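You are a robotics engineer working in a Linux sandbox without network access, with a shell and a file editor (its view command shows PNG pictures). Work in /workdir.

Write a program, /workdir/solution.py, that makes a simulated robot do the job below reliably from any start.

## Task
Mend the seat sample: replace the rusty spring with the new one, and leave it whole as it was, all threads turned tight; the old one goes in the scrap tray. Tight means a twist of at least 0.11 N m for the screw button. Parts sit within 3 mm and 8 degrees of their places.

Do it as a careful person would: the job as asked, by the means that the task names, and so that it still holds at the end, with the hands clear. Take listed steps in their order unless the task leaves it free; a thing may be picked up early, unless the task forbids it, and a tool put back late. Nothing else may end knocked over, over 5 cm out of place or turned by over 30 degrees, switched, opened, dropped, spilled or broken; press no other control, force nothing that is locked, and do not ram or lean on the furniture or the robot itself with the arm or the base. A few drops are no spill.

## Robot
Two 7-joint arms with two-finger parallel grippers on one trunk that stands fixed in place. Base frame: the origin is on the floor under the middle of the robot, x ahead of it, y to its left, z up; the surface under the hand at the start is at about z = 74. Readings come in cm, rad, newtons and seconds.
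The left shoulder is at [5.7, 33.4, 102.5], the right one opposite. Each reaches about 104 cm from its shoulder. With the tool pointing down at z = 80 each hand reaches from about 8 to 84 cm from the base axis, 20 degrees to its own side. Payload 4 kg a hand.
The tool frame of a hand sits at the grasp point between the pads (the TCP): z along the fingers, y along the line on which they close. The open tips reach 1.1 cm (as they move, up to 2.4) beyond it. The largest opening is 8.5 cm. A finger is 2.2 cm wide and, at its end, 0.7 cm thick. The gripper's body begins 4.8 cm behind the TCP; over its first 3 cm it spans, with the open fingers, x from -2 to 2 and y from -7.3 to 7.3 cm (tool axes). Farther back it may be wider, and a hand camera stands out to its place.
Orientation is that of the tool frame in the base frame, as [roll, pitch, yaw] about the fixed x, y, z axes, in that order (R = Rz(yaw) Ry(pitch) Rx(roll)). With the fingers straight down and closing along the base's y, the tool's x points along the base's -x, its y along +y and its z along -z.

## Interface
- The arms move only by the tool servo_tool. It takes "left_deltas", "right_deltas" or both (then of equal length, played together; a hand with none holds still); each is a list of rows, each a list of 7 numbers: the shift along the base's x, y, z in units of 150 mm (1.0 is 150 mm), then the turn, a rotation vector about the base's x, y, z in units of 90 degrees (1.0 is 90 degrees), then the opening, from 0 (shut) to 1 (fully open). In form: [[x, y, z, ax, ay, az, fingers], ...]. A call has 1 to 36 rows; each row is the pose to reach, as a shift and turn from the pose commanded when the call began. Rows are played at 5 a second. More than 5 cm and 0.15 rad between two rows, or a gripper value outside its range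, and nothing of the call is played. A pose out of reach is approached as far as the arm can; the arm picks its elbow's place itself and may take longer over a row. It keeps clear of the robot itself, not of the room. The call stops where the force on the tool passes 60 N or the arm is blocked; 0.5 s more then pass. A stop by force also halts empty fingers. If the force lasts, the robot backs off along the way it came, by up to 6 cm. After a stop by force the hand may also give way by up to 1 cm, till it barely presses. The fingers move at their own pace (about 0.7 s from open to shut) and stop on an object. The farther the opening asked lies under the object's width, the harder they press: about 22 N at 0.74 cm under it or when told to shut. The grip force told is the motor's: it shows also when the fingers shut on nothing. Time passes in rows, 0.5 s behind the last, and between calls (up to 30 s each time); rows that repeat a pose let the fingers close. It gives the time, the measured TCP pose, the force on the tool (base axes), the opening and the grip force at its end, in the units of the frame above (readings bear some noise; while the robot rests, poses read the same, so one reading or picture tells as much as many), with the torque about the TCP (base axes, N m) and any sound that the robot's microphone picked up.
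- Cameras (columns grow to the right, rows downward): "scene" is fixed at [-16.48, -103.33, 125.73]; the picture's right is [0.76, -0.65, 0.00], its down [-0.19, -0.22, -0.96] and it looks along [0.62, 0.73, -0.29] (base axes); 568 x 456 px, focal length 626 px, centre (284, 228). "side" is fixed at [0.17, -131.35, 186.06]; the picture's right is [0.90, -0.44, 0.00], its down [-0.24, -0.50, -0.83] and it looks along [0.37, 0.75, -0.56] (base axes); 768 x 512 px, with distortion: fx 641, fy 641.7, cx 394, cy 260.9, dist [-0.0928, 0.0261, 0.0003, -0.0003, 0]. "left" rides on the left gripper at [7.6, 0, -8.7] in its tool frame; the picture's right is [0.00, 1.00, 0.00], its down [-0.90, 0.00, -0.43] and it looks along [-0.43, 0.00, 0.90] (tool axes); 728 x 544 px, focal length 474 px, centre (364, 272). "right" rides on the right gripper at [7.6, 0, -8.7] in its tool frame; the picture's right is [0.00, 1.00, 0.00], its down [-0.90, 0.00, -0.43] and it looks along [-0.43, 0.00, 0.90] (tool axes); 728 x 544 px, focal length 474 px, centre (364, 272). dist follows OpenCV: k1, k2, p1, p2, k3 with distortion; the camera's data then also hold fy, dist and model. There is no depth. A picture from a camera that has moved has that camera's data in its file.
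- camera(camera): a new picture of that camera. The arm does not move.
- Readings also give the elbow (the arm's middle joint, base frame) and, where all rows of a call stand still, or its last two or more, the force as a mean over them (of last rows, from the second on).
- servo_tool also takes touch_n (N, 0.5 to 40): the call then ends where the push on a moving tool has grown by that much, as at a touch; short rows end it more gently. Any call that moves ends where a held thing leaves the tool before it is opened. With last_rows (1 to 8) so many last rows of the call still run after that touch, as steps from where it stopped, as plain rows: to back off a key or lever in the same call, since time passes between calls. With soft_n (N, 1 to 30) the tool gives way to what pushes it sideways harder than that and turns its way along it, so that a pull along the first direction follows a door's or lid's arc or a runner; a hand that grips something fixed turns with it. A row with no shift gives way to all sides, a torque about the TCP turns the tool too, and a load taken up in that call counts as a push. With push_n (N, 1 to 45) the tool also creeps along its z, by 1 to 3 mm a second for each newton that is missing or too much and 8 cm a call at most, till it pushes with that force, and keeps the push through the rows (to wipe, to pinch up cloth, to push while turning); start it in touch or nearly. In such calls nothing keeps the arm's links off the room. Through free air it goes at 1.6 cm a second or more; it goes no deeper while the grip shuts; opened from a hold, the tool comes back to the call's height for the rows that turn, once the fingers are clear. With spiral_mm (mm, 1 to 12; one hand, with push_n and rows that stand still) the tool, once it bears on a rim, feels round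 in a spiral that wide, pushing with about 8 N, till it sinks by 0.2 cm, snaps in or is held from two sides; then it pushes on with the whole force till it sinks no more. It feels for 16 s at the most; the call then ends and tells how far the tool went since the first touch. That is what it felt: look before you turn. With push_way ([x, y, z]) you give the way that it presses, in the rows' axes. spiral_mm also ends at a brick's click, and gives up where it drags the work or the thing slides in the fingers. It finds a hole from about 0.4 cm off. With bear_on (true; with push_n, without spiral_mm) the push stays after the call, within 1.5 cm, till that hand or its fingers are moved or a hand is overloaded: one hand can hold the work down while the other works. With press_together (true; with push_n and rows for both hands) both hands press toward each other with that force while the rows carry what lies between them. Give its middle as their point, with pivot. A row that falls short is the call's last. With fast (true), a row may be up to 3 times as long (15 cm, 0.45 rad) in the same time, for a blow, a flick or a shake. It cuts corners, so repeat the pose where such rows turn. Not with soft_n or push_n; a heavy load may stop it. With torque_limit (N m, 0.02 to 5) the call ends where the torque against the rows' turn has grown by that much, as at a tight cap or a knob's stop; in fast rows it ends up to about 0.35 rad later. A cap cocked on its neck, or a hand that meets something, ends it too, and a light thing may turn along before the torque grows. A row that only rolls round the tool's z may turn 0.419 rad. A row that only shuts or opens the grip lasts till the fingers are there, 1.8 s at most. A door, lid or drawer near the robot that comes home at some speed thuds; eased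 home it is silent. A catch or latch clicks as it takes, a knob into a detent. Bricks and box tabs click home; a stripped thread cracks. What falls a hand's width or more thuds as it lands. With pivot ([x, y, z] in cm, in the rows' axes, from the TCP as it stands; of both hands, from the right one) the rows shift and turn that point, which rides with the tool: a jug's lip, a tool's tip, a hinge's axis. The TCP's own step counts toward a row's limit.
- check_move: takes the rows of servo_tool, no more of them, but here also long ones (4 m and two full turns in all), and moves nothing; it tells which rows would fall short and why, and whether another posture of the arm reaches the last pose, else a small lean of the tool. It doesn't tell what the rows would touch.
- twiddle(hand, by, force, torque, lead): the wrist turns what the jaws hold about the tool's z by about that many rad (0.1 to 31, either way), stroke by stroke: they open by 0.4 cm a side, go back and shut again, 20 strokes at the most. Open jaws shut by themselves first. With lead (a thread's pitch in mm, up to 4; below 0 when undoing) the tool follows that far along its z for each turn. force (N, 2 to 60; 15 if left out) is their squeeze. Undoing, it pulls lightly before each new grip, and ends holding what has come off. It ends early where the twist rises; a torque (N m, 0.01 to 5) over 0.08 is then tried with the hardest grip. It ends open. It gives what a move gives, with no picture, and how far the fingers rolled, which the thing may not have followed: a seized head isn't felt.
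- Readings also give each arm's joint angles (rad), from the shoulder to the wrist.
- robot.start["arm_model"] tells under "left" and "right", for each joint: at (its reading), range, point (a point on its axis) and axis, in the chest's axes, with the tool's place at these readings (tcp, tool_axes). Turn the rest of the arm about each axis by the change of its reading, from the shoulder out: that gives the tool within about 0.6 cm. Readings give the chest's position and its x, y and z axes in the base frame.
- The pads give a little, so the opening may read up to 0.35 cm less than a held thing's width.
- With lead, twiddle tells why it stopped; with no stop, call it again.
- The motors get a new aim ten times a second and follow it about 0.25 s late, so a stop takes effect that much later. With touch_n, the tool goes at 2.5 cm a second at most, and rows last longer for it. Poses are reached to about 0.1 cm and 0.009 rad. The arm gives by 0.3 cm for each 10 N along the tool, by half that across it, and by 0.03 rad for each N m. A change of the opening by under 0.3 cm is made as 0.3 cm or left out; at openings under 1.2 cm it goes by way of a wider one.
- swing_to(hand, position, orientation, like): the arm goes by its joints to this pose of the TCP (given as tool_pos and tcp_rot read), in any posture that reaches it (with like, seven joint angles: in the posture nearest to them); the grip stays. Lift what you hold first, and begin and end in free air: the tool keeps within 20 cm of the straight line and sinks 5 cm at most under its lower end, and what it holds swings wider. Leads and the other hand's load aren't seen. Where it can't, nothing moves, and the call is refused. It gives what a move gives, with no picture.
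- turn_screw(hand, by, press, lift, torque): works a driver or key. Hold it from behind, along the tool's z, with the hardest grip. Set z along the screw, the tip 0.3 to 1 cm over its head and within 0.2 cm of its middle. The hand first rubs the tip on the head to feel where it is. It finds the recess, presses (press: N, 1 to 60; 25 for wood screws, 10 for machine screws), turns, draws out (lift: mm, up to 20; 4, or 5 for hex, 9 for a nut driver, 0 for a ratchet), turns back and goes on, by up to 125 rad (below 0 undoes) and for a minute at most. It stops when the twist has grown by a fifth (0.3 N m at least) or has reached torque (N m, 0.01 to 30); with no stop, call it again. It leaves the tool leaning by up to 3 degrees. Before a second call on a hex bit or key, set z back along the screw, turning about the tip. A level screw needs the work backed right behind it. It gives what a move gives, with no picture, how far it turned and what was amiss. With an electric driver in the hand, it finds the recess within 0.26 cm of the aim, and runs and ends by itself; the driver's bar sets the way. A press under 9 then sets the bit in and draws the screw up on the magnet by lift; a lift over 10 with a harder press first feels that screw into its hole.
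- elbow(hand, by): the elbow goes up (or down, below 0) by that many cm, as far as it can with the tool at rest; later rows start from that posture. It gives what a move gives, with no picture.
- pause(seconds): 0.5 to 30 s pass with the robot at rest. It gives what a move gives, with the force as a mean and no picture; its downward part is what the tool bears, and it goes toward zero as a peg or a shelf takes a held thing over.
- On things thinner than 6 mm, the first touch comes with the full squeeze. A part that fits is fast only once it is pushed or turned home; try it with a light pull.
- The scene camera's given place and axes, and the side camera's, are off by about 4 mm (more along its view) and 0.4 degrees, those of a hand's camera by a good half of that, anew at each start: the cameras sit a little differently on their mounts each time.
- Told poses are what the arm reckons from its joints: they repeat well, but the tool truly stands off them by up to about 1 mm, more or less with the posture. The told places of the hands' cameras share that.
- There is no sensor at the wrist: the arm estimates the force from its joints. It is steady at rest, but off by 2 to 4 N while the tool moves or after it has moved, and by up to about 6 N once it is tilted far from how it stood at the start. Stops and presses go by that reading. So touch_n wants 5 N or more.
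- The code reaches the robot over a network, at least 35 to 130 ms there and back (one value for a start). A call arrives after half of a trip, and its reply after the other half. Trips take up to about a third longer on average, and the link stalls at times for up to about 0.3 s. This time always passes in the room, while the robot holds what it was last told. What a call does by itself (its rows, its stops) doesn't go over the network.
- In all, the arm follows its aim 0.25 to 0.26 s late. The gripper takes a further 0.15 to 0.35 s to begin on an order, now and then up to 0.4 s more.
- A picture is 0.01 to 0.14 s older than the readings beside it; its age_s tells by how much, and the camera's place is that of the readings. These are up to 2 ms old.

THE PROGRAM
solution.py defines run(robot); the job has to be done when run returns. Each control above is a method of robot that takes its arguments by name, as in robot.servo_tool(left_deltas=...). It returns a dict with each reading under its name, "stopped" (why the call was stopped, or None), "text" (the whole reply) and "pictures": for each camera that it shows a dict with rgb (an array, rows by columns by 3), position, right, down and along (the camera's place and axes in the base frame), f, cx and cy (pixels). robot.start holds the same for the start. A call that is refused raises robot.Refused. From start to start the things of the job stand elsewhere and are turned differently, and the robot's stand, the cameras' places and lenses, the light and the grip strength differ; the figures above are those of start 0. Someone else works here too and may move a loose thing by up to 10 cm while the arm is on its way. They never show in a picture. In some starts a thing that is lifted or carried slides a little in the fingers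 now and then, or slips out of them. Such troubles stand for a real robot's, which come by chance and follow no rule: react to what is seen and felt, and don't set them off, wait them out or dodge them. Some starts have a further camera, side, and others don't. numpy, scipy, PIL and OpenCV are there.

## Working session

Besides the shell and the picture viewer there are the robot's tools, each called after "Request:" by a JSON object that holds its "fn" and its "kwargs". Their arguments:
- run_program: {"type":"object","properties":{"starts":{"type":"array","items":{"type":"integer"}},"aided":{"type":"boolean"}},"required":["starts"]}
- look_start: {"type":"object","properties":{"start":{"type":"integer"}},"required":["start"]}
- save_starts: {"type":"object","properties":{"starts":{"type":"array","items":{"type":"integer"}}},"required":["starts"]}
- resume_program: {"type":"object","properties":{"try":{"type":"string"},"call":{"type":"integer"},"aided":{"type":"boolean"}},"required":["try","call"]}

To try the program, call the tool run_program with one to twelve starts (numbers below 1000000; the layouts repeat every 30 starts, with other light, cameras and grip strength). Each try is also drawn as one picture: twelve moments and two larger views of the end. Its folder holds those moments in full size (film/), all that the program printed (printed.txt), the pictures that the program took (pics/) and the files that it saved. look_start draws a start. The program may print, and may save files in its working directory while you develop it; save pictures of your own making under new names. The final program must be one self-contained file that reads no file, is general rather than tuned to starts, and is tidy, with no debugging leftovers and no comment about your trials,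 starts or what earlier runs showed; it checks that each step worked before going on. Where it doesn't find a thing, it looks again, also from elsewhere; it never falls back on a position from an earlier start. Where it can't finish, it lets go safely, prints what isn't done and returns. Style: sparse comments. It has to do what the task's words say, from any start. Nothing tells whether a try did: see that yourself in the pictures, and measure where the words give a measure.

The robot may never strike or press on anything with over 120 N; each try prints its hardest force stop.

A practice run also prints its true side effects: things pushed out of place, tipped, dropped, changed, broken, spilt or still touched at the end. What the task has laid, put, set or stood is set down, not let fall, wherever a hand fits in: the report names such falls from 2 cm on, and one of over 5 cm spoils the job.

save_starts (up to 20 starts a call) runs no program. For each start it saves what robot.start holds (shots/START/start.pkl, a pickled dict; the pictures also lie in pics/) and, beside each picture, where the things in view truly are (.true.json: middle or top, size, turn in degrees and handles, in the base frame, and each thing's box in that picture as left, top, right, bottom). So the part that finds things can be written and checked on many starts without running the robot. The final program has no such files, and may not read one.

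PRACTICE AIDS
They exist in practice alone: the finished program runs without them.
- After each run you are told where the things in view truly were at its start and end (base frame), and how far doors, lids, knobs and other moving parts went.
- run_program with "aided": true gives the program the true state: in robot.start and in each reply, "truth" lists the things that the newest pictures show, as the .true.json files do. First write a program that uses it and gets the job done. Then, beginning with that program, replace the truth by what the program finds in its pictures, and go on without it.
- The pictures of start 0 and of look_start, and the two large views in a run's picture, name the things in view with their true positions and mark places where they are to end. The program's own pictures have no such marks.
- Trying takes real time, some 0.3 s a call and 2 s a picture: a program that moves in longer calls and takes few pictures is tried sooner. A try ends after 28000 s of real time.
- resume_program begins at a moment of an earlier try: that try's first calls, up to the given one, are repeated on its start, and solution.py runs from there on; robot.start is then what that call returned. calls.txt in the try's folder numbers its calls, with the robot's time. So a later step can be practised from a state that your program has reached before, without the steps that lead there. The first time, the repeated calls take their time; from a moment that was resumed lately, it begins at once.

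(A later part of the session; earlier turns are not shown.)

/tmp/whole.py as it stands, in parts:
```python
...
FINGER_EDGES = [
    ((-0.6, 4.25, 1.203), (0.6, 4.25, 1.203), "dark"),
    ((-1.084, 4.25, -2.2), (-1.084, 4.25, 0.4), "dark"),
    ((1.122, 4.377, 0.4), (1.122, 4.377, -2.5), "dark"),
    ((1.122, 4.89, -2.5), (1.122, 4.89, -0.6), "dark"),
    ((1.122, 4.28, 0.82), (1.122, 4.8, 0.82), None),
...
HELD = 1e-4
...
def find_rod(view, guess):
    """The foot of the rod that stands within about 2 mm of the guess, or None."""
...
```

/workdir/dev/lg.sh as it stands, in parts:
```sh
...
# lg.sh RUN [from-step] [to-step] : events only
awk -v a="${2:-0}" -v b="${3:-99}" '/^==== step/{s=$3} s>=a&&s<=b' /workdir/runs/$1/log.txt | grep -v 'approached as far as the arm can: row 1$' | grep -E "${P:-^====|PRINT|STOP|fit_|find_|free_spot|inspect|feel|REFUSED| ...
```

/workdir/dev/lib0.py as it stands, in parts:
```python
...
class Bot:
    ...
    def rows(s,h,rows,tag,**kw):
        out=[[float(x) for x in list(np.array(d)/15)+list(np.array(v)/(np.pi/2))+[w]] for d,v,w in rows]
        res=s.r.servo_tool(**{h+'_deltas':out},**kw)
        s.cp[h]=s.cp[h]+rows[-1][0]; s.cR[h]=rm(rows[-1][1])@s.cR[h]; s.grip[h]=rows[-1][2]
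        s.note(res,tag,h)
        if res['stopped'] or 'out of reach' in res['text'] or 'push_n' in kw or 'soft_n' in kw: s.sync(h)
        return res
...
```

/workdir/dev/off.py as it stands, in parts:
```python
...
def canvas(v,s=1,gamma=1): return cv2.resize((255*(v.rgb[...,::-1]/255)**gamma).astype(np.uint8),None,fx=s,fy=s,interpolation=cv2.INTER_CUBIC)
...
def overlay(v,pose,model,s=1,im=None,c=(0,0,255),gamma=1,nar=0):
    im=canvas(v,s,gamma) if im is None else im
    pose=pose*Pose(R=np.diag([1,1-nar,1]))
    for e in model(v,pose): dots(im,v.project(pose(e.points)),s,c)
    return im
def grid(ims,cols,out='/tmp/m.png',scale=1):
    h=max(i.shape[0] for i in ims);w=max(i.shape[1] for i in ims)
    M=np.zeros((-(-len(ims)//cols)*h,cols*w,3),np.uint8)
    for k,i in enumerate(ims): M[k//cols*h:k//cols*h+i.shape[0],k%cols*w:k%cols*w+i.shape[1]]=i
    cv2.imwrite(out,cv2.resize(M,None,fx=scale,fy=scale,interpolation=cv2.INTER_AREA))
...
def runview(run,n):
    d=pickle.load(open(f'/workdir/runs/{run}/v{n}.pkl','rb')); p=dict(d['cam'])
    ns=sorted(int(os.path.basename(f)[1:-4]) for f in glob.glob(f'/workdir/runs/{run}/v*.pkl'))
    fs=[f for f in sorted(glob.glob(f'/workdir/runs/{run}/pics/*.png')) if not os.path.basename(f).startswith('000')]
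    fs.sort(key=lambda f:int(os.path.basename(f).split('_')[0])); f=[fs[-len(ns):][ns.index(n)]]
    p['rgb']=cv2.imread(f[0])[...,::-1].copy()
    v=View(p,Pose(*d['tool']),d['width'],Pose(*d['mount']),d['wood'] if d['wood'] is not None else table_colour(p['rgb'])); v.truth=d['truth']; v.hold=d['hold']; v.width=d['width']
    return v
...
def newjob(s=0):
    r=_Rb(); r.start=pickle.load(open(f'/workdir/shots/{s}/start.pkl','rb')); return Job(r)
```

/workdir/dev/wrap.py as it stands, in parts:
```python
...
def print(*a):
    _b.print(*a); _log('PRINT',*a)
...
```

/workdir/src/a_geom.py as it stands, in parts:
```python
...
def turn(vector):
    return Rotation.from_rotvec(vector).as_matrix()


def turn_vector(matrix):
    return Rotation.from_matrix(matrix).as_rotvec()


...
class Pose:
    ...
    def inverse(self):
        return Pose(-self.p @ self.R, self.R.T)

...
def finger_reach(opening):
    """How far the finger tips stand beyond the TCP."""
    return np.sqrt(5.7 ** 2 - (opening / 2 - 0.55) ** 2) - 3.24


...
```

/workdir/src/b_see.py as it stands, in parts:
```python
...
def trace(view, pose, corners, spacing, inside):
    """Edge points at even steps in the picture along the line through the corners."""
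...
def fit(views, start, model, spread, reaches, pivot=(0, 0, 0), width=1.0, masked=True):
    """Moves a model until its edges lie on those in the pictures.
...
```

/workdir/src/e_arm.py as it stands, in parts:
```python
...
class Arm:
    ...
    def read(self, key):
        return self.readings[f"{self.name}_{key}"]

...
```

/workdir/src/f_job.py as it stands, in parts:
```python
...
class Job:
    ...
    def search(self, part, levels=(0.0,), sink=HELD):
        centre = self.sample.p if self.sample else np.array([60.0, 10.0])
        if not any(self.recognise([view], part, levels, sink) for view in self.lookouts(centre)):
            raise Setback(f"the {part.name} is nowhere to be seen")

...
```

```bash
cd /workdir; cat > dev/sl.sh <<'E'
#!/bin/bash
# sl.sh RUN from to : compact slide view
awk -v a="${2:-0}" -v b="${3:-99}" '/^==== step/{s=$3} s>=a&&s<=b' /workdir/runs/$1/log.txt | python3 -c "
import sys,re
o=''
for l in sys.stdin:
    m=re.match(r'\s+ease (\w+) to (\S+) size (\S+) lag \[(.*?)\] slip (\S+) pitch (\S+) gf (\S+)',l)
    if m: a,b=map(float,m[4].split()); o+=f\" {float(m[2]):.1f}{'' if m[3]=='0.0' else '~'}({a:.1f},{b:.1f} s{float(m[5]):.1f} p{float(m[6]):.0f})\".replace('0.','.')
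    elif l.startswith('===='): o+='\n'+l[5:].strip()+':'
    elif l.startswith('PRINT'): o+=' !'+l.split(': ')[-1].strip()[-30:]+'\n   '
    elif 'CHANGED' in l and len(sys.argv)>1: o+=' H'+l.strip()[2:-8]
print(o)" $4
E
chmod +x dev/sl.sh; dev/sl.sh 019_start9 3 6
```

```text
step 3 take off the cover pad at call 195: 17.6(-.1,-.2 s.0 p0) 18.4(.1,.1 s.0 p0) 19.1(.0,-.0 s.0 p0) 19.9(.1,-.0 s.0 p0)
step 4 take off the soft foam pad at call 226: 16.0(-.4,-.8 s.4 p1) 16.0~(-.6,-1.1 s1.3 p2) ! rods and slips in the fingers
    16.0(-.7,-.3 s.5 p-1) ! rods and slips in the fingers
    16.0(-.1,-.6 s.0 p1) 16.0~(.1,-.2 s.1 p2) 16.8(-.0,.0 s.1 p1) 17.6(-.0,-.1 s.1 p2) 18.3(-.2,.3 s.1 p0) 19.1(-.2,.1 s.1 p0) 19.9(-.1,.1 s.1 p0)
step 5 take off the firm foam pad at call 293: 14.2(-.4,-.3 s.2 p-0) 14.2~(-.1,-.1 s.3 p-0) 15.0(.3,-.2 s.2 p1) 15.8(.5,-.7 s.3 p3) 15.8~(.4,-.6 s.4 p5) 15.8~(.5,-.6 s.4 p7) 15.8~(.3,-.5 s.6 p9) ! rods and slips in the fingers
    14.2(-.8,-.1 s.3 p-2) 14.2~(-.5,.6 s.3 p-4) 14.2~(-.1,.2 s.3 p-5) 15.0(-.7,.6 s.3 p-8) 15.0~(-.2,.5 s.2 p-10) 15.8(-.2,.1 s.2 p-10) 16.6(-.1,.0 s.2 p-10) 17.5(-.2,.2 s.2 p-11) 18.3(-.8,.7 s.3 p-14) ! rods and slips in the fingers
    14.2(-.8,-.8 s.2 p-0) 14.2~(-.0,-.0 s.2 p-0) 15.0(.1,.0 s.2 p0) 15.8(-.1,.0 s.2 p-0) 16.6(-.1,-.0 s.2 p-0) 17.5(.1,-.5 s.3 p1) 17.5~(.1,-.3 s.3 p2) 17.5~(.4,-.3 s.2 p4) 17.5~(.5,-.3 s.2 p6) !rm foam pad sticks on the rods
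    14.2(-.1,-.8 s.2 p1) 14.2~(.2,-.2 s.3 p2) 15.0(-.1,-.1 s.4 p2) 15.8(-.6,-.3 s.8 p2) ! rods and slips in the fingers
    14.2(-.8,-1.0 s.7 p0) ! rods and slips in the fingers
    14.2(-.6,-.0 s.2 p-1) 14.2~(-.2,.3 s.2 p-2) 15.0(.0,-.1 s.3 p-2) 15.8(.0,.1 s.3 p-2) 16.6(-.1,.1 s.3 p-3) 17.5(.0,.0 s.3 p-3) 18.3(.0,-.0 s.3 p-2) 19.1(.1,.0 s.3 p-3) 19.9(-.0,-.1 s.3 p-2)
step 6 take off the felt pad at call 459: 13.1(-.3,-.3 s.3 p0) 13.1~(-.1,-.1 s.4 p0) 13.9(-.2,-.0 s.4 p-0) 14.8(-.1,-.2 s.4 p-0) 15.6(-.1,-.0 s.5 p-0) 16.5(.4,-.5 s.4 p2) 16.5~(.4,-.4 s.5 p3) 16.5~(.6,-.0 s.2 p4) 17.3(.5,-.6 s.2 p6) 17.3~(.2,-.5 s.3 p8) 17.3~(.5,-.5 s.3 p10) 17.3~(.4,-.4 s.3 p12) !he felt pad sticks on the rods
    13.1(.0,-.6 s.1 p1) 13.1~(-.0,-.4 s.1 p2) 13.1~(.1,-.0 s.1 p2) 13.9(-.0,-.2 s.2 p2) 14.8(.3,-.3 s.2 p3) 15.6(.1,-.4 s.2 p4) 15.6~(.0,-.0 s.2 p4) 16.5(.4,-.5 s.3 p6) 16.5~(.3,-.5 s.4 p8) 16.5~(.6,-.2 s.1 p10) 17.3(.8,-.9 s.2 p14) 17.3~(.7,-.8 s.3 p17) ! rods and slips in the fingers
    15.1(-1.3,.1 s.4 p-3) 15.1~(-.6,.5 s.4 p-5) 15.1~(-.2,.3 s.4 p-7) 15.9(.2,-.4 s.5 p-6) ! rods and slips in the fingers
    13.1(-.3,-.3 s.1 p-0) 13.1~(-.1,.0 s.1 p-0) 13.9(-.2,.2 s.2 p-1) 14.8(.1,.1 s.2 p-1) 15.6(-.2,-.1 s.2 p-2) 16.5(-.0,.2 s.2 p-2) 17.3(.0,-.1 s.2 p-2) 18.2(.1,.0 s.2 p-2) 19.0(.1,-.3 s.3 p-1) 19.9(-.1,.3 s.2 p-2)
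```

```bash
cd /workdir; cat > dev/raw.sh <<'E'
#!/bin/bash
# raw.sh RUN firstcall lastcall
awk -v a="$2" -v b="$3" '/^#[0-9]+/{n=substr($1,2)+0} n>=a&&n<=b' /workdir/runs/$1/log.txt | grep -v "approached as far" | sed -E 's/\[[0-9]+\|[0-9]+\]//; s/q7=[^ ]* el=[^ ]* //; s/ Tz=[^ ]*//; s/ +/ /g; s/\[ /[/g; s/a=\[-?0\. -?0\. -?0\. ?\] //; s/ foam pad| pad//g; s/.touch_n.: /t/; s/; the commanded.*//' | grep -vE "${V:-^#[0-9]+ pic}" | cut -c1-${W:-170}
E
chmod +x dev/raw.sh; dev/raw.sh 019_start9 228 240;  dev/raw.sh 019_start9 295 312
```

```text
#228 l n=2 d=[-1.43 0.15 3.72] o=7.0 -> [72.57 26.12 99.47] h=1.57 F=[-0.4, -0.9, -0.2] w=6.99 gf=0.0 
#229 l n=5 d=[-11.86 -11.17 5.99] o=7.0 -> [60.63 14.98 105.32] h=1.57 F=[0.1, -0.5, -0.5] w=6.99 gf=0.0 
 fit_resting soft [60.73 8.47 89.23] h=90.02 tilt=0.77 moved=[0.05 0.03 0.08] m=0.99/0.97 s=1.00
 hangs False
 fit_resting soft [60.73 8.45 89.15] h=90.01 tilt=0.00 moved=[0.05 0. 0. ] m=0.94/0.80 s=1.00
 fit_resting soft [60.73 8.45 89.15] h=90.01 tilt=0.00 moved=[-0.27 0.45 0. ] m=0.95/0.81 s=1.00
 find_rod [60.74 21.25 73.95] moved=[0.01 0. -0. ]
 find_rod [60.74 -4.45 73.95] moved=[0.01 -0.1 -0. ]
 inspect [60.74 8.45 73.95] h=90.00 tilt=0.00
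#231 l n=3 d=[0.06 -6.51 -5.96] o=7.0 -> [60.73 8.38 99.44] h=1.57 F=[-0.7, -0.5, 0.5] w=6.99 gf=0.1 
#232 l n=2 d=[-0. 0.02 -5.35] o=7.0 -> [60.76 8.45 94.15] h=1.57 F=[0.4, -0.9, 0.5] w=6.99 gf=0.0 
#233 l n=6 d=[-0.01 -0. -2.62] o=7.0 {t12.0} -> [60.77 8.48 91.48] h=1.57 F=[0.3, 0.9, 0.5] w=6.99 gf=0.0 
 fit_between soft [60.69 8.45 89.15] h=90.01 tilt=0.00 moved=[-0.04 -0. -0. ] m=0.97
#235 l n=1 d=[-0.05 -0.01 0. ] o=7.0 -> [60.7 8.39 91.47] h=1.57 F=[-0.2, -0.3, 0.4] w=6.99 gf=0.2 
#236 l n=1 d=[0. 0. 0.] o=4.9 -> [60.57 8.35 91.56] h=1.57 F=[-2.8, -0.9, 0.8] w=4.96 gf=0.9 STOP
 ~ stopped in row 1 (left hand): the held thing left the tool
 H soft [0.15 0.03 1.56] tilt 0 
#237 l n=3 d=[0.17 0.1 0.72] o=4.9 {t12.0} -> [60.6 8.4 92.07] h=1.57 F=[-3.4, -0.3, -2.2] w=4.96 gf=1.5 
 T soft (60.5, 8.6, 90.5) -90.0 1 89.4
 fit_held soft hold=[0.01 0.06 2.72] rot=[0. 0.88 -0.1 ] world=[60.65 8.42 89.35] h=89.99 tilt=1.04 m=0.99 s=0.34
 ease soft to 15.98 size 0.0 lag [-0.36 -0.8 ] slip 0.37 pitch 0.9 gf 1.5
#239 l n=18 d=[0.07 0.08 0.58] a=[-0.02 -0.01 0. ] o=4.9 {t12.0} -> [60.64 8.48 92.7 ] h=1.57 F=[-2.7, -1.1, -1.2] w=4.96 gf=1.6 
 H soft [0.14 -0.15 2.2 ] tilt 3 CHANGED
 T soft (60.5, 8.6, 90.5) -90.0 3 89.3
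 fit_held soft hold=[0.04 -0.02 3.61] rot=[-0. 1.73 0.03] world=[60.63 8.48 89.09] h=89.99 tilt=1.12 m=1.00 s=0.39
 ease soft to 15.98 size 0.07 lag [-0.6 -1.09] slip 1.26 pitch 1.7 gf 1.6
PRINT Trying to take off the soft: the soft sticks on the rods and slips in the fingers
#295 l n=2 d=[-1.52 0.17 4.04] o=7.0 -> [72.5 26.13 99.36] h=1.57 F=[0.7, -0.7, 0.1] w=7.03 gf=0.2 
#296 l n=5 d=[-11.82 -11.07 6.03] o=7.0 -> [60.71 15.01 105.46] h=1.57 F=[0.2, -0.6, 1.2] w=7.03 gf=0.1 
 fit_resting firm [60.67 8.49 87.37] h=90.01 tilt=0.93 moved=[-0.02 -0.02 0.03] m=1.00/0.99 s=1.00
 hangs False
 fit_resting firm [60.66 8.46 87.35] h=89.98 tilt=0.00 moved=[-0.02 -0.05 0. ] m=0.92/0.74 s=1.00
 fit_resting firm [60.66 8.46 87.35] h=89.98 tilt=0.00 moved=[0.16 0.46 0. ] m=0.92/0.74 s=1.00
 fit_resting firm [60.66 4.23 87.35] h=89.98 tilt=0.00 moved=[0.16 0.23 0. ] m=0.70/0.21 s=1.00
 fit_resting firm [60.66 12.39 87.35] h=89.97 tilt=0.00 moved=[0.16 0.39 0. ] m=0.88/0.31 s=0.82
 fit_resting firm [60.67 16.15 87.35] h=89.96 tilt=0.00 moved=[0.17 0.15 0. ] m=0.87/0.25 s=0.72
 find_rod [60.75 21.43 73.95] moved=[0.08 0.17 -0. ]
 find_rod [60.64 -4.39 73.95] moved=[-0.01 -0.05 -0. ]
 inspect [60.7 8.63 73.95] h=89.77 tilt=0.00
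#298 l n=3 d=[-0.04 -6.55 -6. ] o=7.0 -> [60.7 8.47 99.45] h=1.57 F=[-0.9, -0.5, 1.3] w=7.03 gf=0.2 
#299 l n=2 d=[-0.01 -0. -6.95] o=7.0 -> [60.63 8.49 92.54] h=1.57 F=[-0.2, -0.7, 1.6] w=7.03 gf=0.1 
#300 l n=6 d=[0.01 -0.01 -2.81] o=7.0 {t12.0} -> [60.69 8.46 89.66] h=1.57 F=[-0.7, 0.3, 0.7] w=7.03 gf=0.1 
 fit_between firm [60.64 8.46 87.35] h=89.95 tilt=0.00 moved=[-0.02 0. -0. ] m=1.00
#302 l n=1 d=[-0.03 -0. 0.01] o=7.0 -> [60.7 8.46 89.7 ] h=1.57 F=[-0.7, 0.2, 0.6] w=7.03 gf=0.0 
#303 l n=1 d=[0. 0. 0.] o=4.9 -> [60.56 8.43 89.75] h=1.57 F=[-3.8, 0.7, 1.8] w=4.77 gf=2.3 
 H firm [0.07 0.05 1.45] tilt 0 
#304 l n=3 d=[0.07 0.18 0.8 ] o=4.9 {t12.0} -> [60.53 8.58 90.34] h=1.57 F=[-0.3, -0.6, 0.2] w=4.81 gf=2.1 STOP
 ~ stopped in row 3 (left hand): the held thing left the tool
 T edge foam block (60.6, 21.3, 83.2) -90.0 0 80.2
 T felt (60.6, 8.5, 86.8) -90.0 0 86.2
 T firm (60.6, 8.6, 88.8) -90.0 0 87.8
 fit_held firm hold=[-0.01 0.12 2.52] rot=[0.01 -0.52 -0.02] world=[60.66 8.58 87.82] h=89.91 tilt=0.29 m=0.99 s=0.31
 ease firm to 14.21 size 0.0 lag [-0.4 -0.27] slip 0.17 pitch -0.5 gf 2.1
#306 l n=18 d=[0.04 0.04 0.34] o=4.9 {t12.0} -> [60.52 8.59 90.71] h=1.57 F=[-0.5, -1.6, -1.1] w=4.81 gf=2.3 
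 T firm (60.6, 8.6, 89.1) -90.0 0 88.2
 fit_held firm hold=[-0. 0.17 2.61] rot=[0.01 -0.19 -0.07] world=[60.69 8.6 88.1 ] h=89.96 tilt=0.05 m=0.99 s=0.31
 ease firm to 14.21 size 0.07 lag [-0.05 -0.07] slip 0.26 pitch -0.2 gf 2.3
#308 l n=3 d=[-0.03 0.02 0.89] o=4.9 {t12.0} -> [60.56 8.6 91.59] h=1.57 F=[-1.0, -1.6, -0.1] w=4.81 gf=1.9 
 T firm (60.6, 8.6, 90.0) -90.0 1 88.8
 fit_held firm hold=[0.01 0.12 2.6 ] rot=[0.01 0.98 -0.07] world=[60.68 8.62 88.99] h=89.97 tilt=1.21 m=0.99 s=0.31
 ease firm to 15.02 size 0.0 lag [0.29 -0.25] slip 0.25 pitch 1.0 gf 1.9
#310 l n=3 d=[0.04 0.04 0.8 ] a=[-0.02 0. -0. ] o=4.9 {t12.0} -> [60.55 8.64 92.32] h=1.56 F=[-1.5, -3.6, -1.4] w=4.81 gf=3.2 
 T firm (60.5, 8.6, 90.7) -90.0 3 89.1
 fit_held firm hold=[0.05 0.12 2.63] rot=[0.01 3.32 -0.27] world=[60.66 8.65 89.68] h=89.93 tilt=2.47 m=0.99 s=0.32
 ease firm to 15.84 size 0.0 lag [0.45 -0.65] slip 0.29 pitch 3.3 gf 3.2
#312 l n=18 d=[0.01 0.08 0.05] a=[-0.04 -0. -0. ] o=4.9 {t12.0} -> [60.53 8.74 92.44] h=1.56 F=[-2.5, -2.5, 0.3] w=4.81 gf=2.6 
 H firm [-0.05 0.07 1.75] tilt 2 CHANGED
```

```bash
cd /workdir; grep find_mount runs/019_start*/log.txt | cut -c1-100 | awk 'NR%2==1'; cat > /tmp/t.py <<'E'
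exec(open('dev/off.py').read())
job=newjob(9); pad=job.pads[1]; ims=[]
for n in (301,307):
    v=runview('019_start9',n); w=v.width
    im=canvas(v,2,.6)
    def fm(view,pose):
        d=np.array([0,w/2-4.25,finger_reach(w)-finger_reach(8.5)])
        return [trace(view,pose,(np.array([a,b][::side])+d)*(1,side,1),3.0,inside) for side in(1,-1) for a,b,inside in FINGER_EDGES]
    f=fit([v],v.tool,fm,(.1,.3,.1,HELD,HELD,HELD,.03),(5,3,2),masked=False); print(n,w,(v.tool.inverse()*f.pose).p,f.match)
    im=overlay(v,v.tool,fm,2,im,c=(0,255,0))
    ims.append(im[560:1088,380:1080])
grid(ims,2)
E
python3 /tmp/t.py
```

```text
runs/019_start0/log.txt:     find_mount [-0.05  0.02  0.07] [-0.06  0.29 -1.09]
runs/019_start10/log.txt:     find_mount [ 0.24 -0.12 -0.15] [ 0.4   0.39 -1.86]
runs/019_start13/log.txt:     find_mount [-0.28  0.1   0.18] [-1.14 -0.33  0.09]
runs/019_start17/log.txt:     find_mount [-0.21  0.06  0.11] [-3.33 -2.16 -0.01]
runs/019_start24/log.txt:     find_mount [ 0.03  0.26 -0.12] [-2.07  1.16 -0.72]
runs/019_start3/log.txt:     find_mount [-0.02  0.16 -0.07] [ 0.88 -2.14  0.06]
runs/019_start6/log.txt:     find_mount [ 0.1  -0.04  0.06] [ 1.25  3.59 -2.11]
runs/019_start9/log.txt:     find_mount [ 0.31  0.09 -0.32] [1.61 0.04 1.65]
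301 7.03 [-0.006 -0.023 -0.001] 0.19353629957954838
307 4.81 [-0.017 -0.013  0.036] 0.25923315134454283
```

View /tmp/m.png

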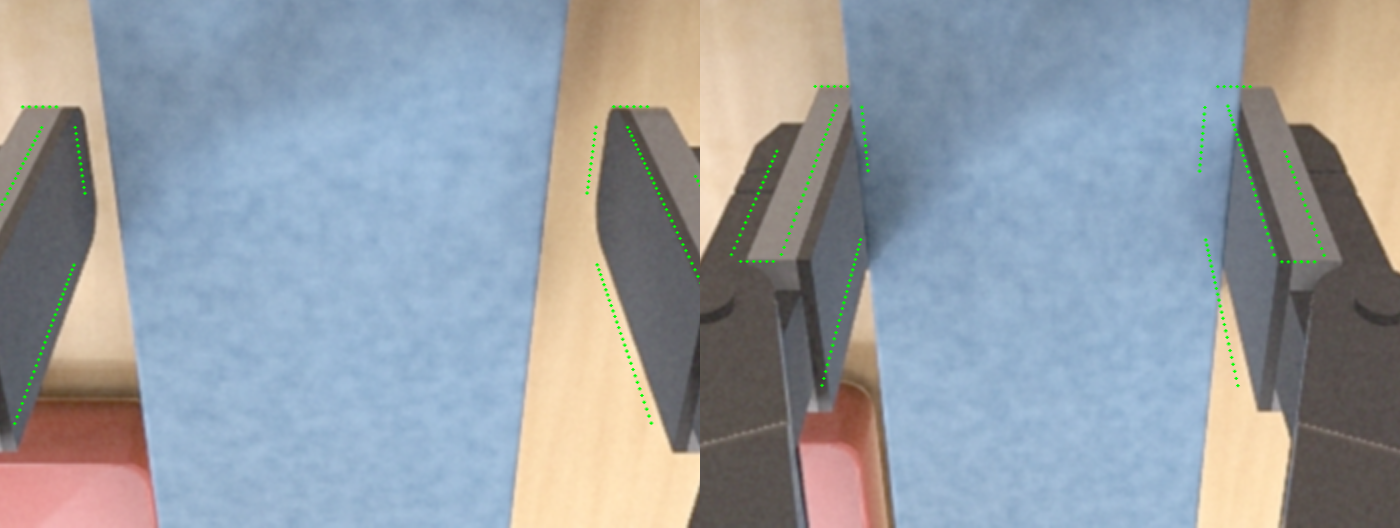

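```bash
cd /workdir; cat > /tmp/t.py <<'E'
exec(open('dev/off.py').read())
def fingers_at(v,w):
    out=[]
    for side in(1,-1):
        d=np.array([0,w/2-4.25,finger_reach(w)-finger_reach(8.5)])
        fm=lambda view,pose:[trace(view,pose,(np.array([a,b][::side])+d)*(1,side,1),3.0,inside) for a,b,inside in FINGER_EDGES]
        f=max((fit([v],v.tool*Pose((0,s,0)),fm,(.05,.3,.05,HELD,HELD,HELD,HELD),(5,3,2),masked=False) for s in(-.2,-.1,0,.1,.2)),key=lambda f:f.match)
        out.append(((v.tool.inverse()*f.pose).p[1],f.match))
    return out
for s in (9,0,17):
    run=f'019_start{s}'; ns=sorted(int(os.path.basename(f)[1:-4]) for f in glob.glob(f'runs/{run}/v*.pkl')); o=''
    for n in ns[:46]:
        d=pickle.load(open(f'runs/{run}/v{n}.pkl','rb'))
        if d['hand']!='left' or n<2: continue
        v=runview(run,n); (a,ma),(b,mb)=fingers_at(v,min(v.width,8.5))
        if min(ma,mb)>.4: o+=f" {n}:w{v.width:.1f}{'H' if v.hold else ''} c{(a+b)/2:.2f} d{a-b:.2f};"
    print(s,o.replace('0.','.'))
E
python3 /tmp/t.py
```

```text
9  3:w8.5 c-.00 d-.01; 10:w8.5 c.15 d.01; 112:w8.5 c.11 d.24; 189:w3.1H c.01 d-.11; 195:w4.6 c.06 d.03; 198:w4.6 c.13 d.02; 203:w7.0 c.15 d.03; 207:w5.5H c.12 d-.10; 209:w5.5H c.16 d-.10; 211:w5.5H c.17 d-.10; 213:w5.5H c.16 d-.11; 219:w5.5H c.14 d-.12; 226:w7.0 c.16 d.01; 230:w7.0 c.17 d.02; 234:w7.0 c.14 d-.01; 238:w5.0H c.11 d-.00; 240:w5.0H c.12 d-.02; 246:w7.0 c.16 d-.01; 250:w7.0 c.16 d-.02; 254:w5.0H c.12 d.01; 260:w7.0 c.20 d.02; 264:w7.0 c.15 d.01; 268:w4.8H c.15 d.01; 270:w4.8H c.17 d-.01; 272:w4.8H c.11 d-.01; 274:w4.9H c.15 d-.03; 276:w4.9H c.13 d-.02; 278:w4.9H c.13 d-.03; 280:w4.9H c.13 d-.03; 286:w4.9H c.14 d-.04; 293:w7.0 c.13 d-.01; 297:w7.0 c.14 d-.00; 301:w7.0 c.14 d-.00; 305:w4.8H c.13 d-.01; 307:w4.8H c.17 d-.02; 309:w4.8H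 c.12 d-.01; 311:w4.8H c.12 d-.01; 313:w4.8H c.14 d-.02; 315:w4.8H c.14 d-.03; 317:w4.8H c.14 d-.04;
0  2:w8.5 c-.02 d.05; 3:w8.5 c-.00 d.02; 11:w8.5 c-.00 d.05; 106:w8.5 c-.07 d.06; 183:w3.0H c.02 d-.07; 189:w4.6 c.03 d.03; 193:w4.6 c.03 d.02; 198:w7.0 c.02 d.08; 202:w5.5H c.02 d-.02; 204:w5.5H c-.02 d.01; 206:w5.5H c.01 d.05; 208:w5.5H c.01 d-.00; 213:w5.5H c.01 d-.02; 220:w7.0 c.03 d.04; 223:w7.0 c.00 d.08; 227:w7.0 c.02 d.04; 231:w5.1H c.01 d-.03; 237:w7.1 c.06 d.05; 241:w7.1 c.02 d.10; 245:w5.0H c.01 d.08; 247:w5.0H c.00 d.10; 249:w5.0H c.03 d.03; 251:w5.0H c.02 d.07; 253:w5.0H c.02 d.08; 255:w5.0H c.03 d.02; 257:w5.0H c-.00 d.05; 262:w5.0H c-.01 d.08; 269:w7.0 c.06 d.07; 272:w7.1 c.02 d.05; 276:w7.0 c.04 d.07; 280:w5.0H c.01 d.02; 282:w5.0H c.03 d.01; 284:w5.0H c.02 d.04; 286:w5.0H c.01 d.04; 288:w5.0H c.01 d.05; 290:w5.0H c.04 d.03; 292:w5.0H c.01 d.01; 294:w5.0H c.04 d.02; 299:w5.0H c-.01 d.08; 306:w7.0 c-.00 d.03; 309:w7.0 c-.01 d.09;
17  2:w8.5 c.01 d-.00; 8:w8.5 c.08 d.02; 105:w8.5 c.04 d-.02; 172:w3.0H c.06 d-.15; 178:w4.6 c.08 d-.00; 181:w4.6 c.11 d-.01; 186:w7.0 c.08 d-.02; 190:w5.5H c.12 d-.08; 192:w5.5H c.10 d-.07; 194:w5.5H c.10 d-.07; 196:w5.5H c.08 d-.07; 201:w5.5H c.08 d-.07; 208:w7.0 c.09 d-.02; 211:w7.0 c.12 d-.02; 215:w7.0 c.11 d-.02; 219:w4.9H c.11 d.03; 221:w5.0H c.12 d.00; 223:w5.0H c.11 d.00; 225:w5.0H c.09 d-.02; 227:w5.0H c.08 d.03; 229:w5.0H c.12 d-.04; 231:w5.0H c.11 d-.03; 233:w5.0H c.10 d-.06; 238:w5.0H c.14 d-.03; 245:w7.0 c.12 d.01; 248:w7.0 c.13 d.03; 252:w7.0 c.09 d.02; 256:w4.8H c.11 d.03; 258:w4.8H c.11 d.04; 260:w4.8H c.09 d-.02; 262:w4.8H c.10 d.03; 264:w4.8H c.09 d-.01; 266:w4.8H c.13 d-.03; 268:w4.8H c.10 d-.04; 270:w4.8H c.11 d-.00; 275:w4.8H c.10 d-.03; 282:w7.0 c.10 d-.01; 285:w7.0 c.07 d-.03; 289:w7.0 c.09 d-.02; 293:w5.0H c.08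 d.00;
```

```bash
cd /workdir; cat > /tmp/t.py <<'E'
exec(open('dev/off.py').read())
ims=[]
for s,ns in ((9,(2,3,10,112,189,203,207)),(17,(2,8,105,186))):
    run=f'019_start{s}'
    for n in ns:
        d=pickle.load(open(f'runs/{run}/v{n}.pkl','rb')); c=d['cam']; T=Pose(*d['tool'])
        C=T.inverse()*Pose(c['position'],np.array([c[k] for k in('right','down','along')]).T)
        print(s,n,d['hand'],C.p,turn_vector(C.R),c['f'],c['cx'],c['cy'],round(np.degrees(T.heading)),d['mount'][0],{k:c[k] for k in c if k not in('position','right','down','along','f','cx','cy')})
        if s==9 and n in(3,10):
            v=runview(run,n); ims.append(overlay(v,v.tool,finger_model,2,c=(0,255,0),gamma=.5)[600:1088,150:1300])
grid(ims,1)
E
python3 /tmp/t.py
```

```text
9 2 left [ 7.5   -0.063 -8.66 ] [-0.35  -0.35   1.541] 474.0 364.0 272.0 -180 [0. 0. 0.] {'age_s': 0.02}
9 3 left [ 7.5   -0.063 -8.66 ] [-0.35  -0.35   1.541] 474.0 364.0 272.0 -180 [ 0.312  0.092 -0.322] {'age_s': 0.032}
9 10 left [ 7.502  0.068 -8.685] [-0.349 -0.346  1.542] 474.0 364.0 272.0 90 [ 0.312  0.092 -0.322] {'age_s': 0.025}
9 112 left [ 7.688  0.038 -8.745] [-0.348 -0.347  1.541] 474.0 364.0 272.0 0 [ 0.312  0.092 -0.322] {'age_s': 0.024}
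9 189 left [ 7.516 -0.07  -8.67 ] [-0.352 -0.35   1.541] 474.0 364.0 272.0 150 [ 0.312  0.092 -0.322] {'age_s': 0.034}
9 203 left [ 7.526  0.053 -8.708] [-0.351 -0.347  1.541] 474.0 364.0 272.0 90 [ 0.312  0.092 -0.322] {'age_s': 0.025}
9 207 left [ 7.479  0.043 -8.673] [-0.348 -0.347  1.541] 474.0 364.0 272.0 90 [ 0.312  0.092 -0.322] {'age_s': 0.042}
17 2 left [ 7.527 -0.023 -8.685] [-0.348 -0.35   1.542] 474.0 364.0 272.0 -180 [-0.21   0.058  0.111] {'age_s': 0.042}
17 8 left [ 7.57   0.062 -8.7  ] [-0.348 -0.349  1.544] 474.0 364.0 272.0 90 [-0.21   0.058  0.111] {'age_s': 0.049}
17 105 left [ 7.576 -0.004 -8.657] [-0.349 -0.349  1.541] 474.0 364.0 272.0 0 [-0.21   0.058  0.111] {'age_s': 0.033}
17 186 left [ 7.57   0.034 -8.67 ] [-0.349 -0.349  1.542] 474.0 364.0 272.0 90 [-0.21   0.058  0.111] {'age_s': 0.037}
```

View /tmp/m.png

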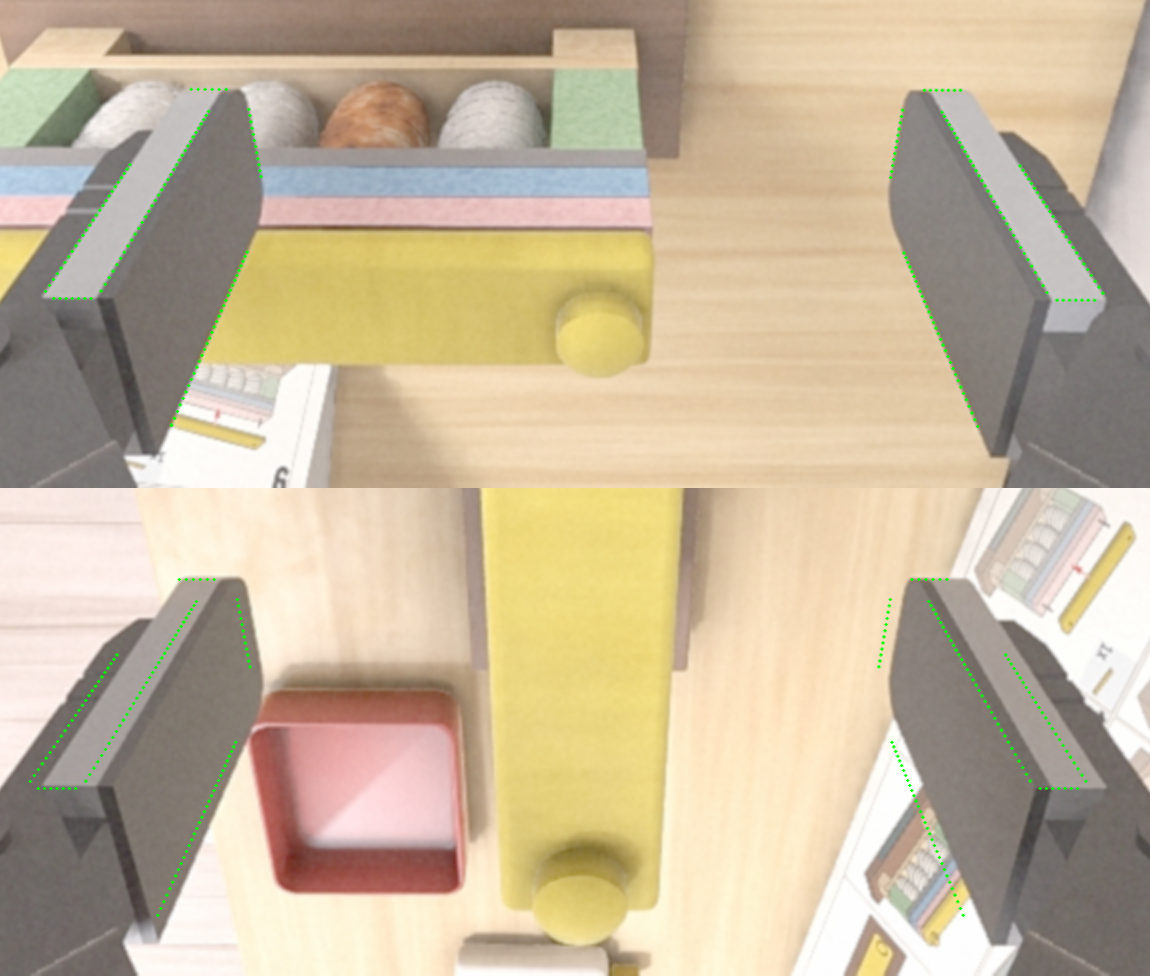

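```bash
cd /workdir; cat > /tmp/t.py <<'E'
exec(open('dev/off.py').read())
import re
D={k:[] for k in('told','tool','mean')}; CT=[]
for s in (9,0,17,24,13,6):
    run=f'019_start{s}'; L=open(f'runs/{run}/log.txt').read().split('\n'); rows=[]; n=None
    for i,l in enumerate(L):
        m=re.match(r'#(\d+) pic',l)
        if m: n=int(m[1])
        if l.startswith('     inspect') and 'find_rod [' in L[i-1] and 'find_rod [' in L[i-2]:
            rows.append((n,[np.array(re.search(r'\[(.*?)\]',x)[1].split(),float) for x in L[i-2:i]]))
    V=[runview(run,n) for n,_ in rows]; C=[v.tool.inverse()*v.camera for v in V]
    C0=Pose(np.mean([c.p for c in C],0),Rotation.from_matrix([c.R for c in C]).mean().as_matrix())
    CT+=[np.r_[c.p-C0.p,turn_vector(c.R@C0.R.T)*100] for c in C]
    for k in D:
        out=[]
        for v,(n,g) in zip(V,rows):
            told=v.camera
            if k=='tool': v.camera=v.tool*C0
            if k=='mean': T=v.tool*C0; v.camera=Pose((T.p+told.p)/2,turn(turn_vector(T.R@told.R.T)/2)@told.R)
            r=[find_rod(v,x) for x in g]; v.camera=told
            out.append(np.r_[r[0][:2],r[1][:2]] if all(x is not None for x in r) else [np.nan]*4)
        D[k]+=list(np.diff(out,axis=0))
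    print(s,len(rows),np.nanmean(out,0))
print('cam-in-tool std',np.std(CT,0))
for k in D: print(k,np.nanmedian(np.abs(D[k]),0)/.6745/1.414)
E
python3 /tmp/t.py
```

```text
9 16 [60.709 21.309 60.684 -4.373]
0 9 [60.54  21.472 60.622 -4.134]
17 8 [60.608 21.355 60.607 -4.306]
24 13 [60.612 21.28  60.606 -4.345]
13 11 [55.569 21.22  55.565 -4.416]
6 11 [65.478 31.233 65.454  5.603]
cam-in-tool std [0.031 0.023 0.032 0.072 0.12  0.098]
told [0.023 0.032 0.042 0.137]
tool [0.041 0.04  0.058 0.137]
mean [0.035 0.023 0.048 0.126]
```

```bash
cd /workdir; cat > /tmp/t.py <<'E'
exec(open('dev/off.py').read())
import re
RT=[];RC=[];YT=[]
for s in (9,0,17,24,13,6,3,10):
    run=f'019_start{s}'; ns=sorted(int(os.path.basename(f)[1:-4]) for f in glob.glob(f'runs/{run}/v*.pkl'))
    P={}
    for n in ns:
        d=pickle.load(open(f'runs/{run}/v{n}.pkl','rb')); c=d['cam']
        if d['hand']=='left': P[n]=(Pose(*d['tool']),Pose(c['position'],np.array([c[k] for k in('right','down','along')]).T))
    A=np.concatenate([np.c_[T.R,np.eye(3)] for T,C in P.values()]); y=np.concatenate([C.p-T.p for T,C in P.values()])
    x=np.linalg.lstsq(np.r_[A,1e-1*np.eye(6)[2:3]],np.r_[y,-.87],rcond=None)[0]; r=(y-A@x).reshape(-1,3)
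    CR=Rotation.from_matrix([T.R.T@C.R for T,C in P.values()]).mean().as_matrix()
    w=np.array([turn_vector(C.R@CR.T@T.R.T) for T,C in P.values()])*1000
    print(s,len(P),x,'res',r.std(0),'lag1',np.corrcoef(r[1:,0],r[:-1,0])[0,1].round(2),'rot',w.std(0),np.degrees(np.arcsin(CR[0,2])).round(2))
    cmd={}
    for l in open(f'runs/{run}/log.txt'):
        m=re.match(r'#(\d+)\[.*?\] l n=(\d+) d=\[(.*?)\]',l)
        if m and 'STOP' not in l and int(m[2])==3 and 'o=4.9' in l: cmd[int(m[1])]=np.array(m[3].split(),float)
    for n,d in cmd.items():
        if n-1 in P and n+1 in P:
            tc=[C.p-C.R@CR.T@x[:3] for T,C in(P[n-1],P[n+1])]
            RT.append(P[n+1][0].p-P[n-1][0].p-d); RC.append(tc[1]-tc[0]-d)
for R in(RT,RC): print(len(R),np.median(np.abs(R),0)/.6745/1.414)
E
python3 /tmp/t.py; python3 -c "
import json;print(json.load(open('/workdir/runs/019_start9/pics/002_left.json')))" | cut -c1-500
```

```text
9 224 [ 7.562 -0.006 -8.713  0.062 -0.071 -0.041] res [0.019 0.019 0.025] lag1 0.11 rot [0.808 0.731 0.709] -25.49
0 149 [ 7.557  0.018 -8.722  0.045  0.045 -0.045] res [0.021 0.019 0.022] lag1 0.11 rot [0.814 0.784 0.663] -25.48
17 170 [ 7.57  -0.002 -8.483  0.065 -0.015  0.191] res [0.027 0.022 0.038] lag1 -0.01 rot [1.008 1.214 0.876] -25.48
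24 154 [ 7.571 -0.003 -8.683  0.049 -0.061 -0.005] res [0.021 0.021 0.026] lag1 0.21 rot [0.921 0.704 0.741] -25.5
13 146 [ 7.577  0.004 -8.69  -0.01  -0.085 -0.013] res [0.019 0.023 0.022] lag1 0.1 rot [0.83  0.695 0.756] -25.44
6 174 [ 7.573 -0.004 -8.685 -0.067 -0.01  -0.007] res [0.017 0.022 0.02 ] lag1 0.09 rot [0.718 0.679 0.617] -25.5
3 124 [ 7.566 -0.003 -8.645 -0.085  0.021  0.027] res [0.017 0.02  0.019] lag1 0.02 rot [0.647 0.877 0.669] -25.49
10 149 [ 7.565 -0.014 -8.68   0.042 -0.044  0.003] res [0.017 0.02  0.021] lag1 0.07 rot [0.66  0.683 0.683] -25.47
346 [0.021 0.021 0.031]
346 [0.019 0.022 0.031]
{'position': [33.61, 20.47, 117.38], 'right': [-0.002, 1.0, -0.0001], 'down': [0.9021, 0.0019, 0.4317], 'along': [0.4317, 0.0008, -0.9021], 'f': 474.0, 'cx': 364.0, 'cy': 272.0, 'age_s': 0.02}
```

```bash
cd /workdir; dev/sl.sh 019_start0 4 6 | cut -c1-420; dev/sl.sh 019_start0 9 10 | cut -c1-520 | head -9; grep -E "inspect \[" runs/019_start0/log.txt | cut -c14-50 | tr '\n' ';'
```

```text
step 4 take off the soft foam pad at call 220: 16.0(-1.1,-1.1 s1.1 p0) ! rods and slips in the fingers
    16.0(.0,-.6 s.2 p1) 16.0~(.1,-.2 s.2 p2) 16.8(.0,-.1 s.3 p2) 17.6(.0,.0 s.3 p2) 18.3(.1,.0 s.3 p2) 19.1(.0,-.0 s.3 p2) 19.9(.0,.0 s.3 p2)
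step 5 take off the firm foam pad at call 269: 14.2(-.1,-.1 s.1 p-0) 15.0(-.0,-.1 s.1 p0) 15.8(.1,-.0 s.1 p0) 16.6(.1,-.1 s.1 p0) 17.5(-.0,-.1 s.2 p0) 18.3(.0,.1 s.1 p0) 19.1(-.1,-.0 s.2 p0) 19.9(-.1,.0 s.1 p0)
step 6 take off the felt pad at call 306: 13.1(-.2,-.2 s.1 p-0) 13.9(-.1,-.0 s.2 p-0) 14.8(-.0,.2 s.1 p-1) 15.6(-.0,.0 s.2 p-1) 16.5(.0,-.0 s.2 p-0) 17.3(.0,-.1 s.2 p-0) 18.2(.2,-.2 s.3 p0) 19.0(-.1,.1 s.3 p0) 19.9(.1,.3 s.1 p0)

step 9 put back the felt pad at call 396: 18.9(-.7,.7 s.2 p-3) 18.9~(-.3,-.0 s.3 p-3) 18.4(-.0,.2 s.3 p-4) 17.8~(-.3,.4 s.3 p-5) 17.8~(-.5,.5 s.3 p-8) 17.8~(-.3,.2 s.3 p-9) 17.2(-.1,-.1 s.5 p-9) 16.5(-.5,.4 s.4 p-11) 16.5~(-.3,.5 s.4 p-13) 16.5~(-.3,-.0 s.6 p-14) 15.7(.1,.4 s.5 p-14) 15.7~(-.1,.2 s.5 p-14) 14.9(.3,-.4 s.5 p-13) 14.9~(.3,-.5 s.5 p-12) 14.9~(.2,-.4 s.6 p-10) 14.1(.9,-.6 s.5 p-7) 14.1~(.9,-.6 s.4 p-4) 14.1~(.7,-.8 s.4 p-1) 14.1~(.6,-.6 s.3 p-0) !he felt pad sticks on the rods
   
step 10 put back the firm foam pad at call 471: 18.9(-.4,.5 s.1 p-2) 18.9~(-.5,.4 s.2 p-4) 18.9~(-.4,.4 s.1 p-5) 18.9~(-.7,.5 s.3 p-8) !rm foam pad sticks on the rods
    18.9(-.4,.5 s.1 p-2) 18.9~(-.4,.3 s.2 p-4) 18.9~(-.6,.5 s.2 p-6) 18.9~(-.8,.4 s.3 p-8) !rm foam pad sticks on the rods
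    18.9(.5,-.5 s.1 p2) 18.9~(.1,-.3 s.2 p3) 18.4(-.1,.1 s.2 p2) 17.8~(.4,.3 s.1 p3) 17.8~(-.4,.3 s.2 p1) 17.8~(-.5,.5 s.2 p-1) 17.8~(-.5,.4 s.2 p-3) !rm foam pad sticks on the rods
    18.9(.0,-.1 s.1 p0) 18.4(-.0,-.0 s.1 p-0) 17.8~(.2,.1 s.1 p0) 17.2(-.5,.5 s.1 p-2) 17.2~(-.5,.4 s.1 p-4) 17.2~(-.4,.3 s.1 p-5) 17.2~(-.5,.3 s.3 p-7) !rm foam pad sticks on the rods
    18.9(-.5,.4 s.2 p-2) 18.9~(-.5,.4 s.1 p-4) 18.9~(-.6,.4 s.2 p-6) 18.9~(-.7,.3 s.3 p-8) !rm foam pad sticks on the rods
    18.9(-.4,.3 s.2 p-1) 18.9~(-.3,.3 s.1 p-2) 18.9~(-.5,.4 s.1 p-4) 18.9~(-.7,.5 s.2 p-6) !rm foam pad sticks on the rods
[60.54  8.64 74.07] h=90.09 tilt=0.00;[60.58  8.63 73.98] h=90.13 tilt=0.00;[60.58  8.73 73.98] h=90.54 tilt=0.00;[60.53  8.84 73.98] h=90.13 tilt=0.00;[60.55  8.66 73.98] h=90.11 tilt=0.00;[60.57  8.65 73.98] h=90.11 tilt=0.00;[60.6   8.66 73.98] h=90.04 tilt=0.00;[60.6   8.63 73.98] h=90.41 tilt=0.00;[60.6   8.62 73.98] h=90.23 tilt=0.00;[60.63  8.67 73.98] h=90.39 tilt=0.00;
```

```bash
cd /workdir; dev/raw.sh 019_start0 228 232; for s in 0 3 6 9 10 13 17 24; do echo -n "$s: "; grep -E "^#.*n=1 d=\[0\. 0\. 0\.\] a=\[0\. 0\. 0\.\] o=4.9" runs/019_start$s/log.txt | sed -E 's/.* w=([0-9.]+) gf=([0-9.]+) ?(S?).*/\1|\2\3/' | head -14 | tr '\n' ' '; echo; done; grep -h "left the tool" runs/019_start*/log.txt | wc -l
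```

```text
#228 l n=1 d=[-0.03 -0. 0.01] o=7.0 -> [60.6 8.65 91.45] h=1.58 F=[0.1, -0.4, 0.0] w=7.03 gf=0.0 
#229 l n=1 d=[0. 0. 0.] o=4.9 -> [60.56 8.59 91.53] h=1.57 F=[0.4, -1.1, 1.5] w=5.08 gf=2.0 
 H soft [-0.09 -0.05 1.53] tilt 0 
#230 l n=3 d=[0.02 0.11 0.8 ] a=[-0. -0. 0.01] o=4.9 {t12.0} -> [60.56 8.76 92.28] h=1.58 F=[-0.4, -0.4, -0.1] w=5.08 gf=0.9 
 H soft [-0.16 -0.06 2.28] tilt 0 CHANGED
 T soft (60.5, 8.6, 90.0) -90.0 0 89.2
 fit_held soft hold=[0. -0.01 3.45] rot=[-0. 0.12 0.24] world=[60.56 8.75 88.83] h=90.17 tilt=0.09 m=0.97 s=0.36
 ease soft to 15.98 size 0.0 lag [-1.13 -1.14] slip 1.10 pitch 0.1 gf 0.9
PRINT Trying to take off the soft: the soft sticks on the rods and slips in the fingers
#232 l n=2 d=[0.02 -0. 0.23] o=4.9 {t6} -> [60.6 8.79 92.51] h=1.58 F=[1.4, -0.4, -0.9] w=5.44 gf=2.2 STOP
 ~ stopped in row 2 (left hand): the held thing left the tool
0: 5.48|13.5 5.08|2.0 4.96|1.9 4.96|2.5 5.12|3.4 5.08|3.4 5.04|4.0 4.96|3.0 5.04|2.4 5.04|3.1 5.04|2.6 5.0|2.1 5.04|2.7 
3: 5.5|20.6 5.15|1.3S 4.99|2.2 4.99|2.7 5.03|6.5S 5.03|3.9 5.3|0.9S 4.8|17.2 4.84|6.4 4.99|1.4 4.99|2.0 
6: 5.47|16.7 4.79|3.7 5.02|1.5S 5.05|3.0 5.05|4.5 5.32|0.5S 5.09|3.8 5.05|2.0S 5.05|2.4 5.47|17.4 5.47|16.7 5.47|17.3 5.47|17.9 5.51|17.4 
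9: 5.51|23.0 4.96|0.9S 4.77|2.1S 4.85|1.8 4.77|2.3 4.96|2.3S 4.81|2.4 4.92|2.3 5.0|1.5S 4.96|2.5S 5.03|2.8 5.0|2.7 4.96|4.0 5.0|2.7 
10: 5.54|20.3 4.95|1.4S 4.99|2.4S 4.91|1.8 5.03|3.4 5.07|3.8 4.99|1.4 4.95|2.5 4.99|1.7 4.95|2.6 5.5|21.5 
13: 5.49|28.5 4.97|1.6 4.91|2.2 4.99|3.4S 5.07|3.3S 4.97|7.9 4.99|4.1 5.04|1.6S 5.12|1.7S 4.97|2.9 5.49|28.7 5.49|28.3 5.51|28.6 
17: 5.49|23.9 4.96|1.7S 4.79|1.8S 5.01|2.9 5.07|3.6 5.01|2.4 5.01|1.8 
24: 5.49|29.7 4.97|1.7 4.79|2.8 4.97|2.2 4.79|2.9 5.0|3.0 4.97|2.8 5.04|4.2 4.97|5.1 4.87|2.8 4.83|3.2 5.49|30.0 
72
```

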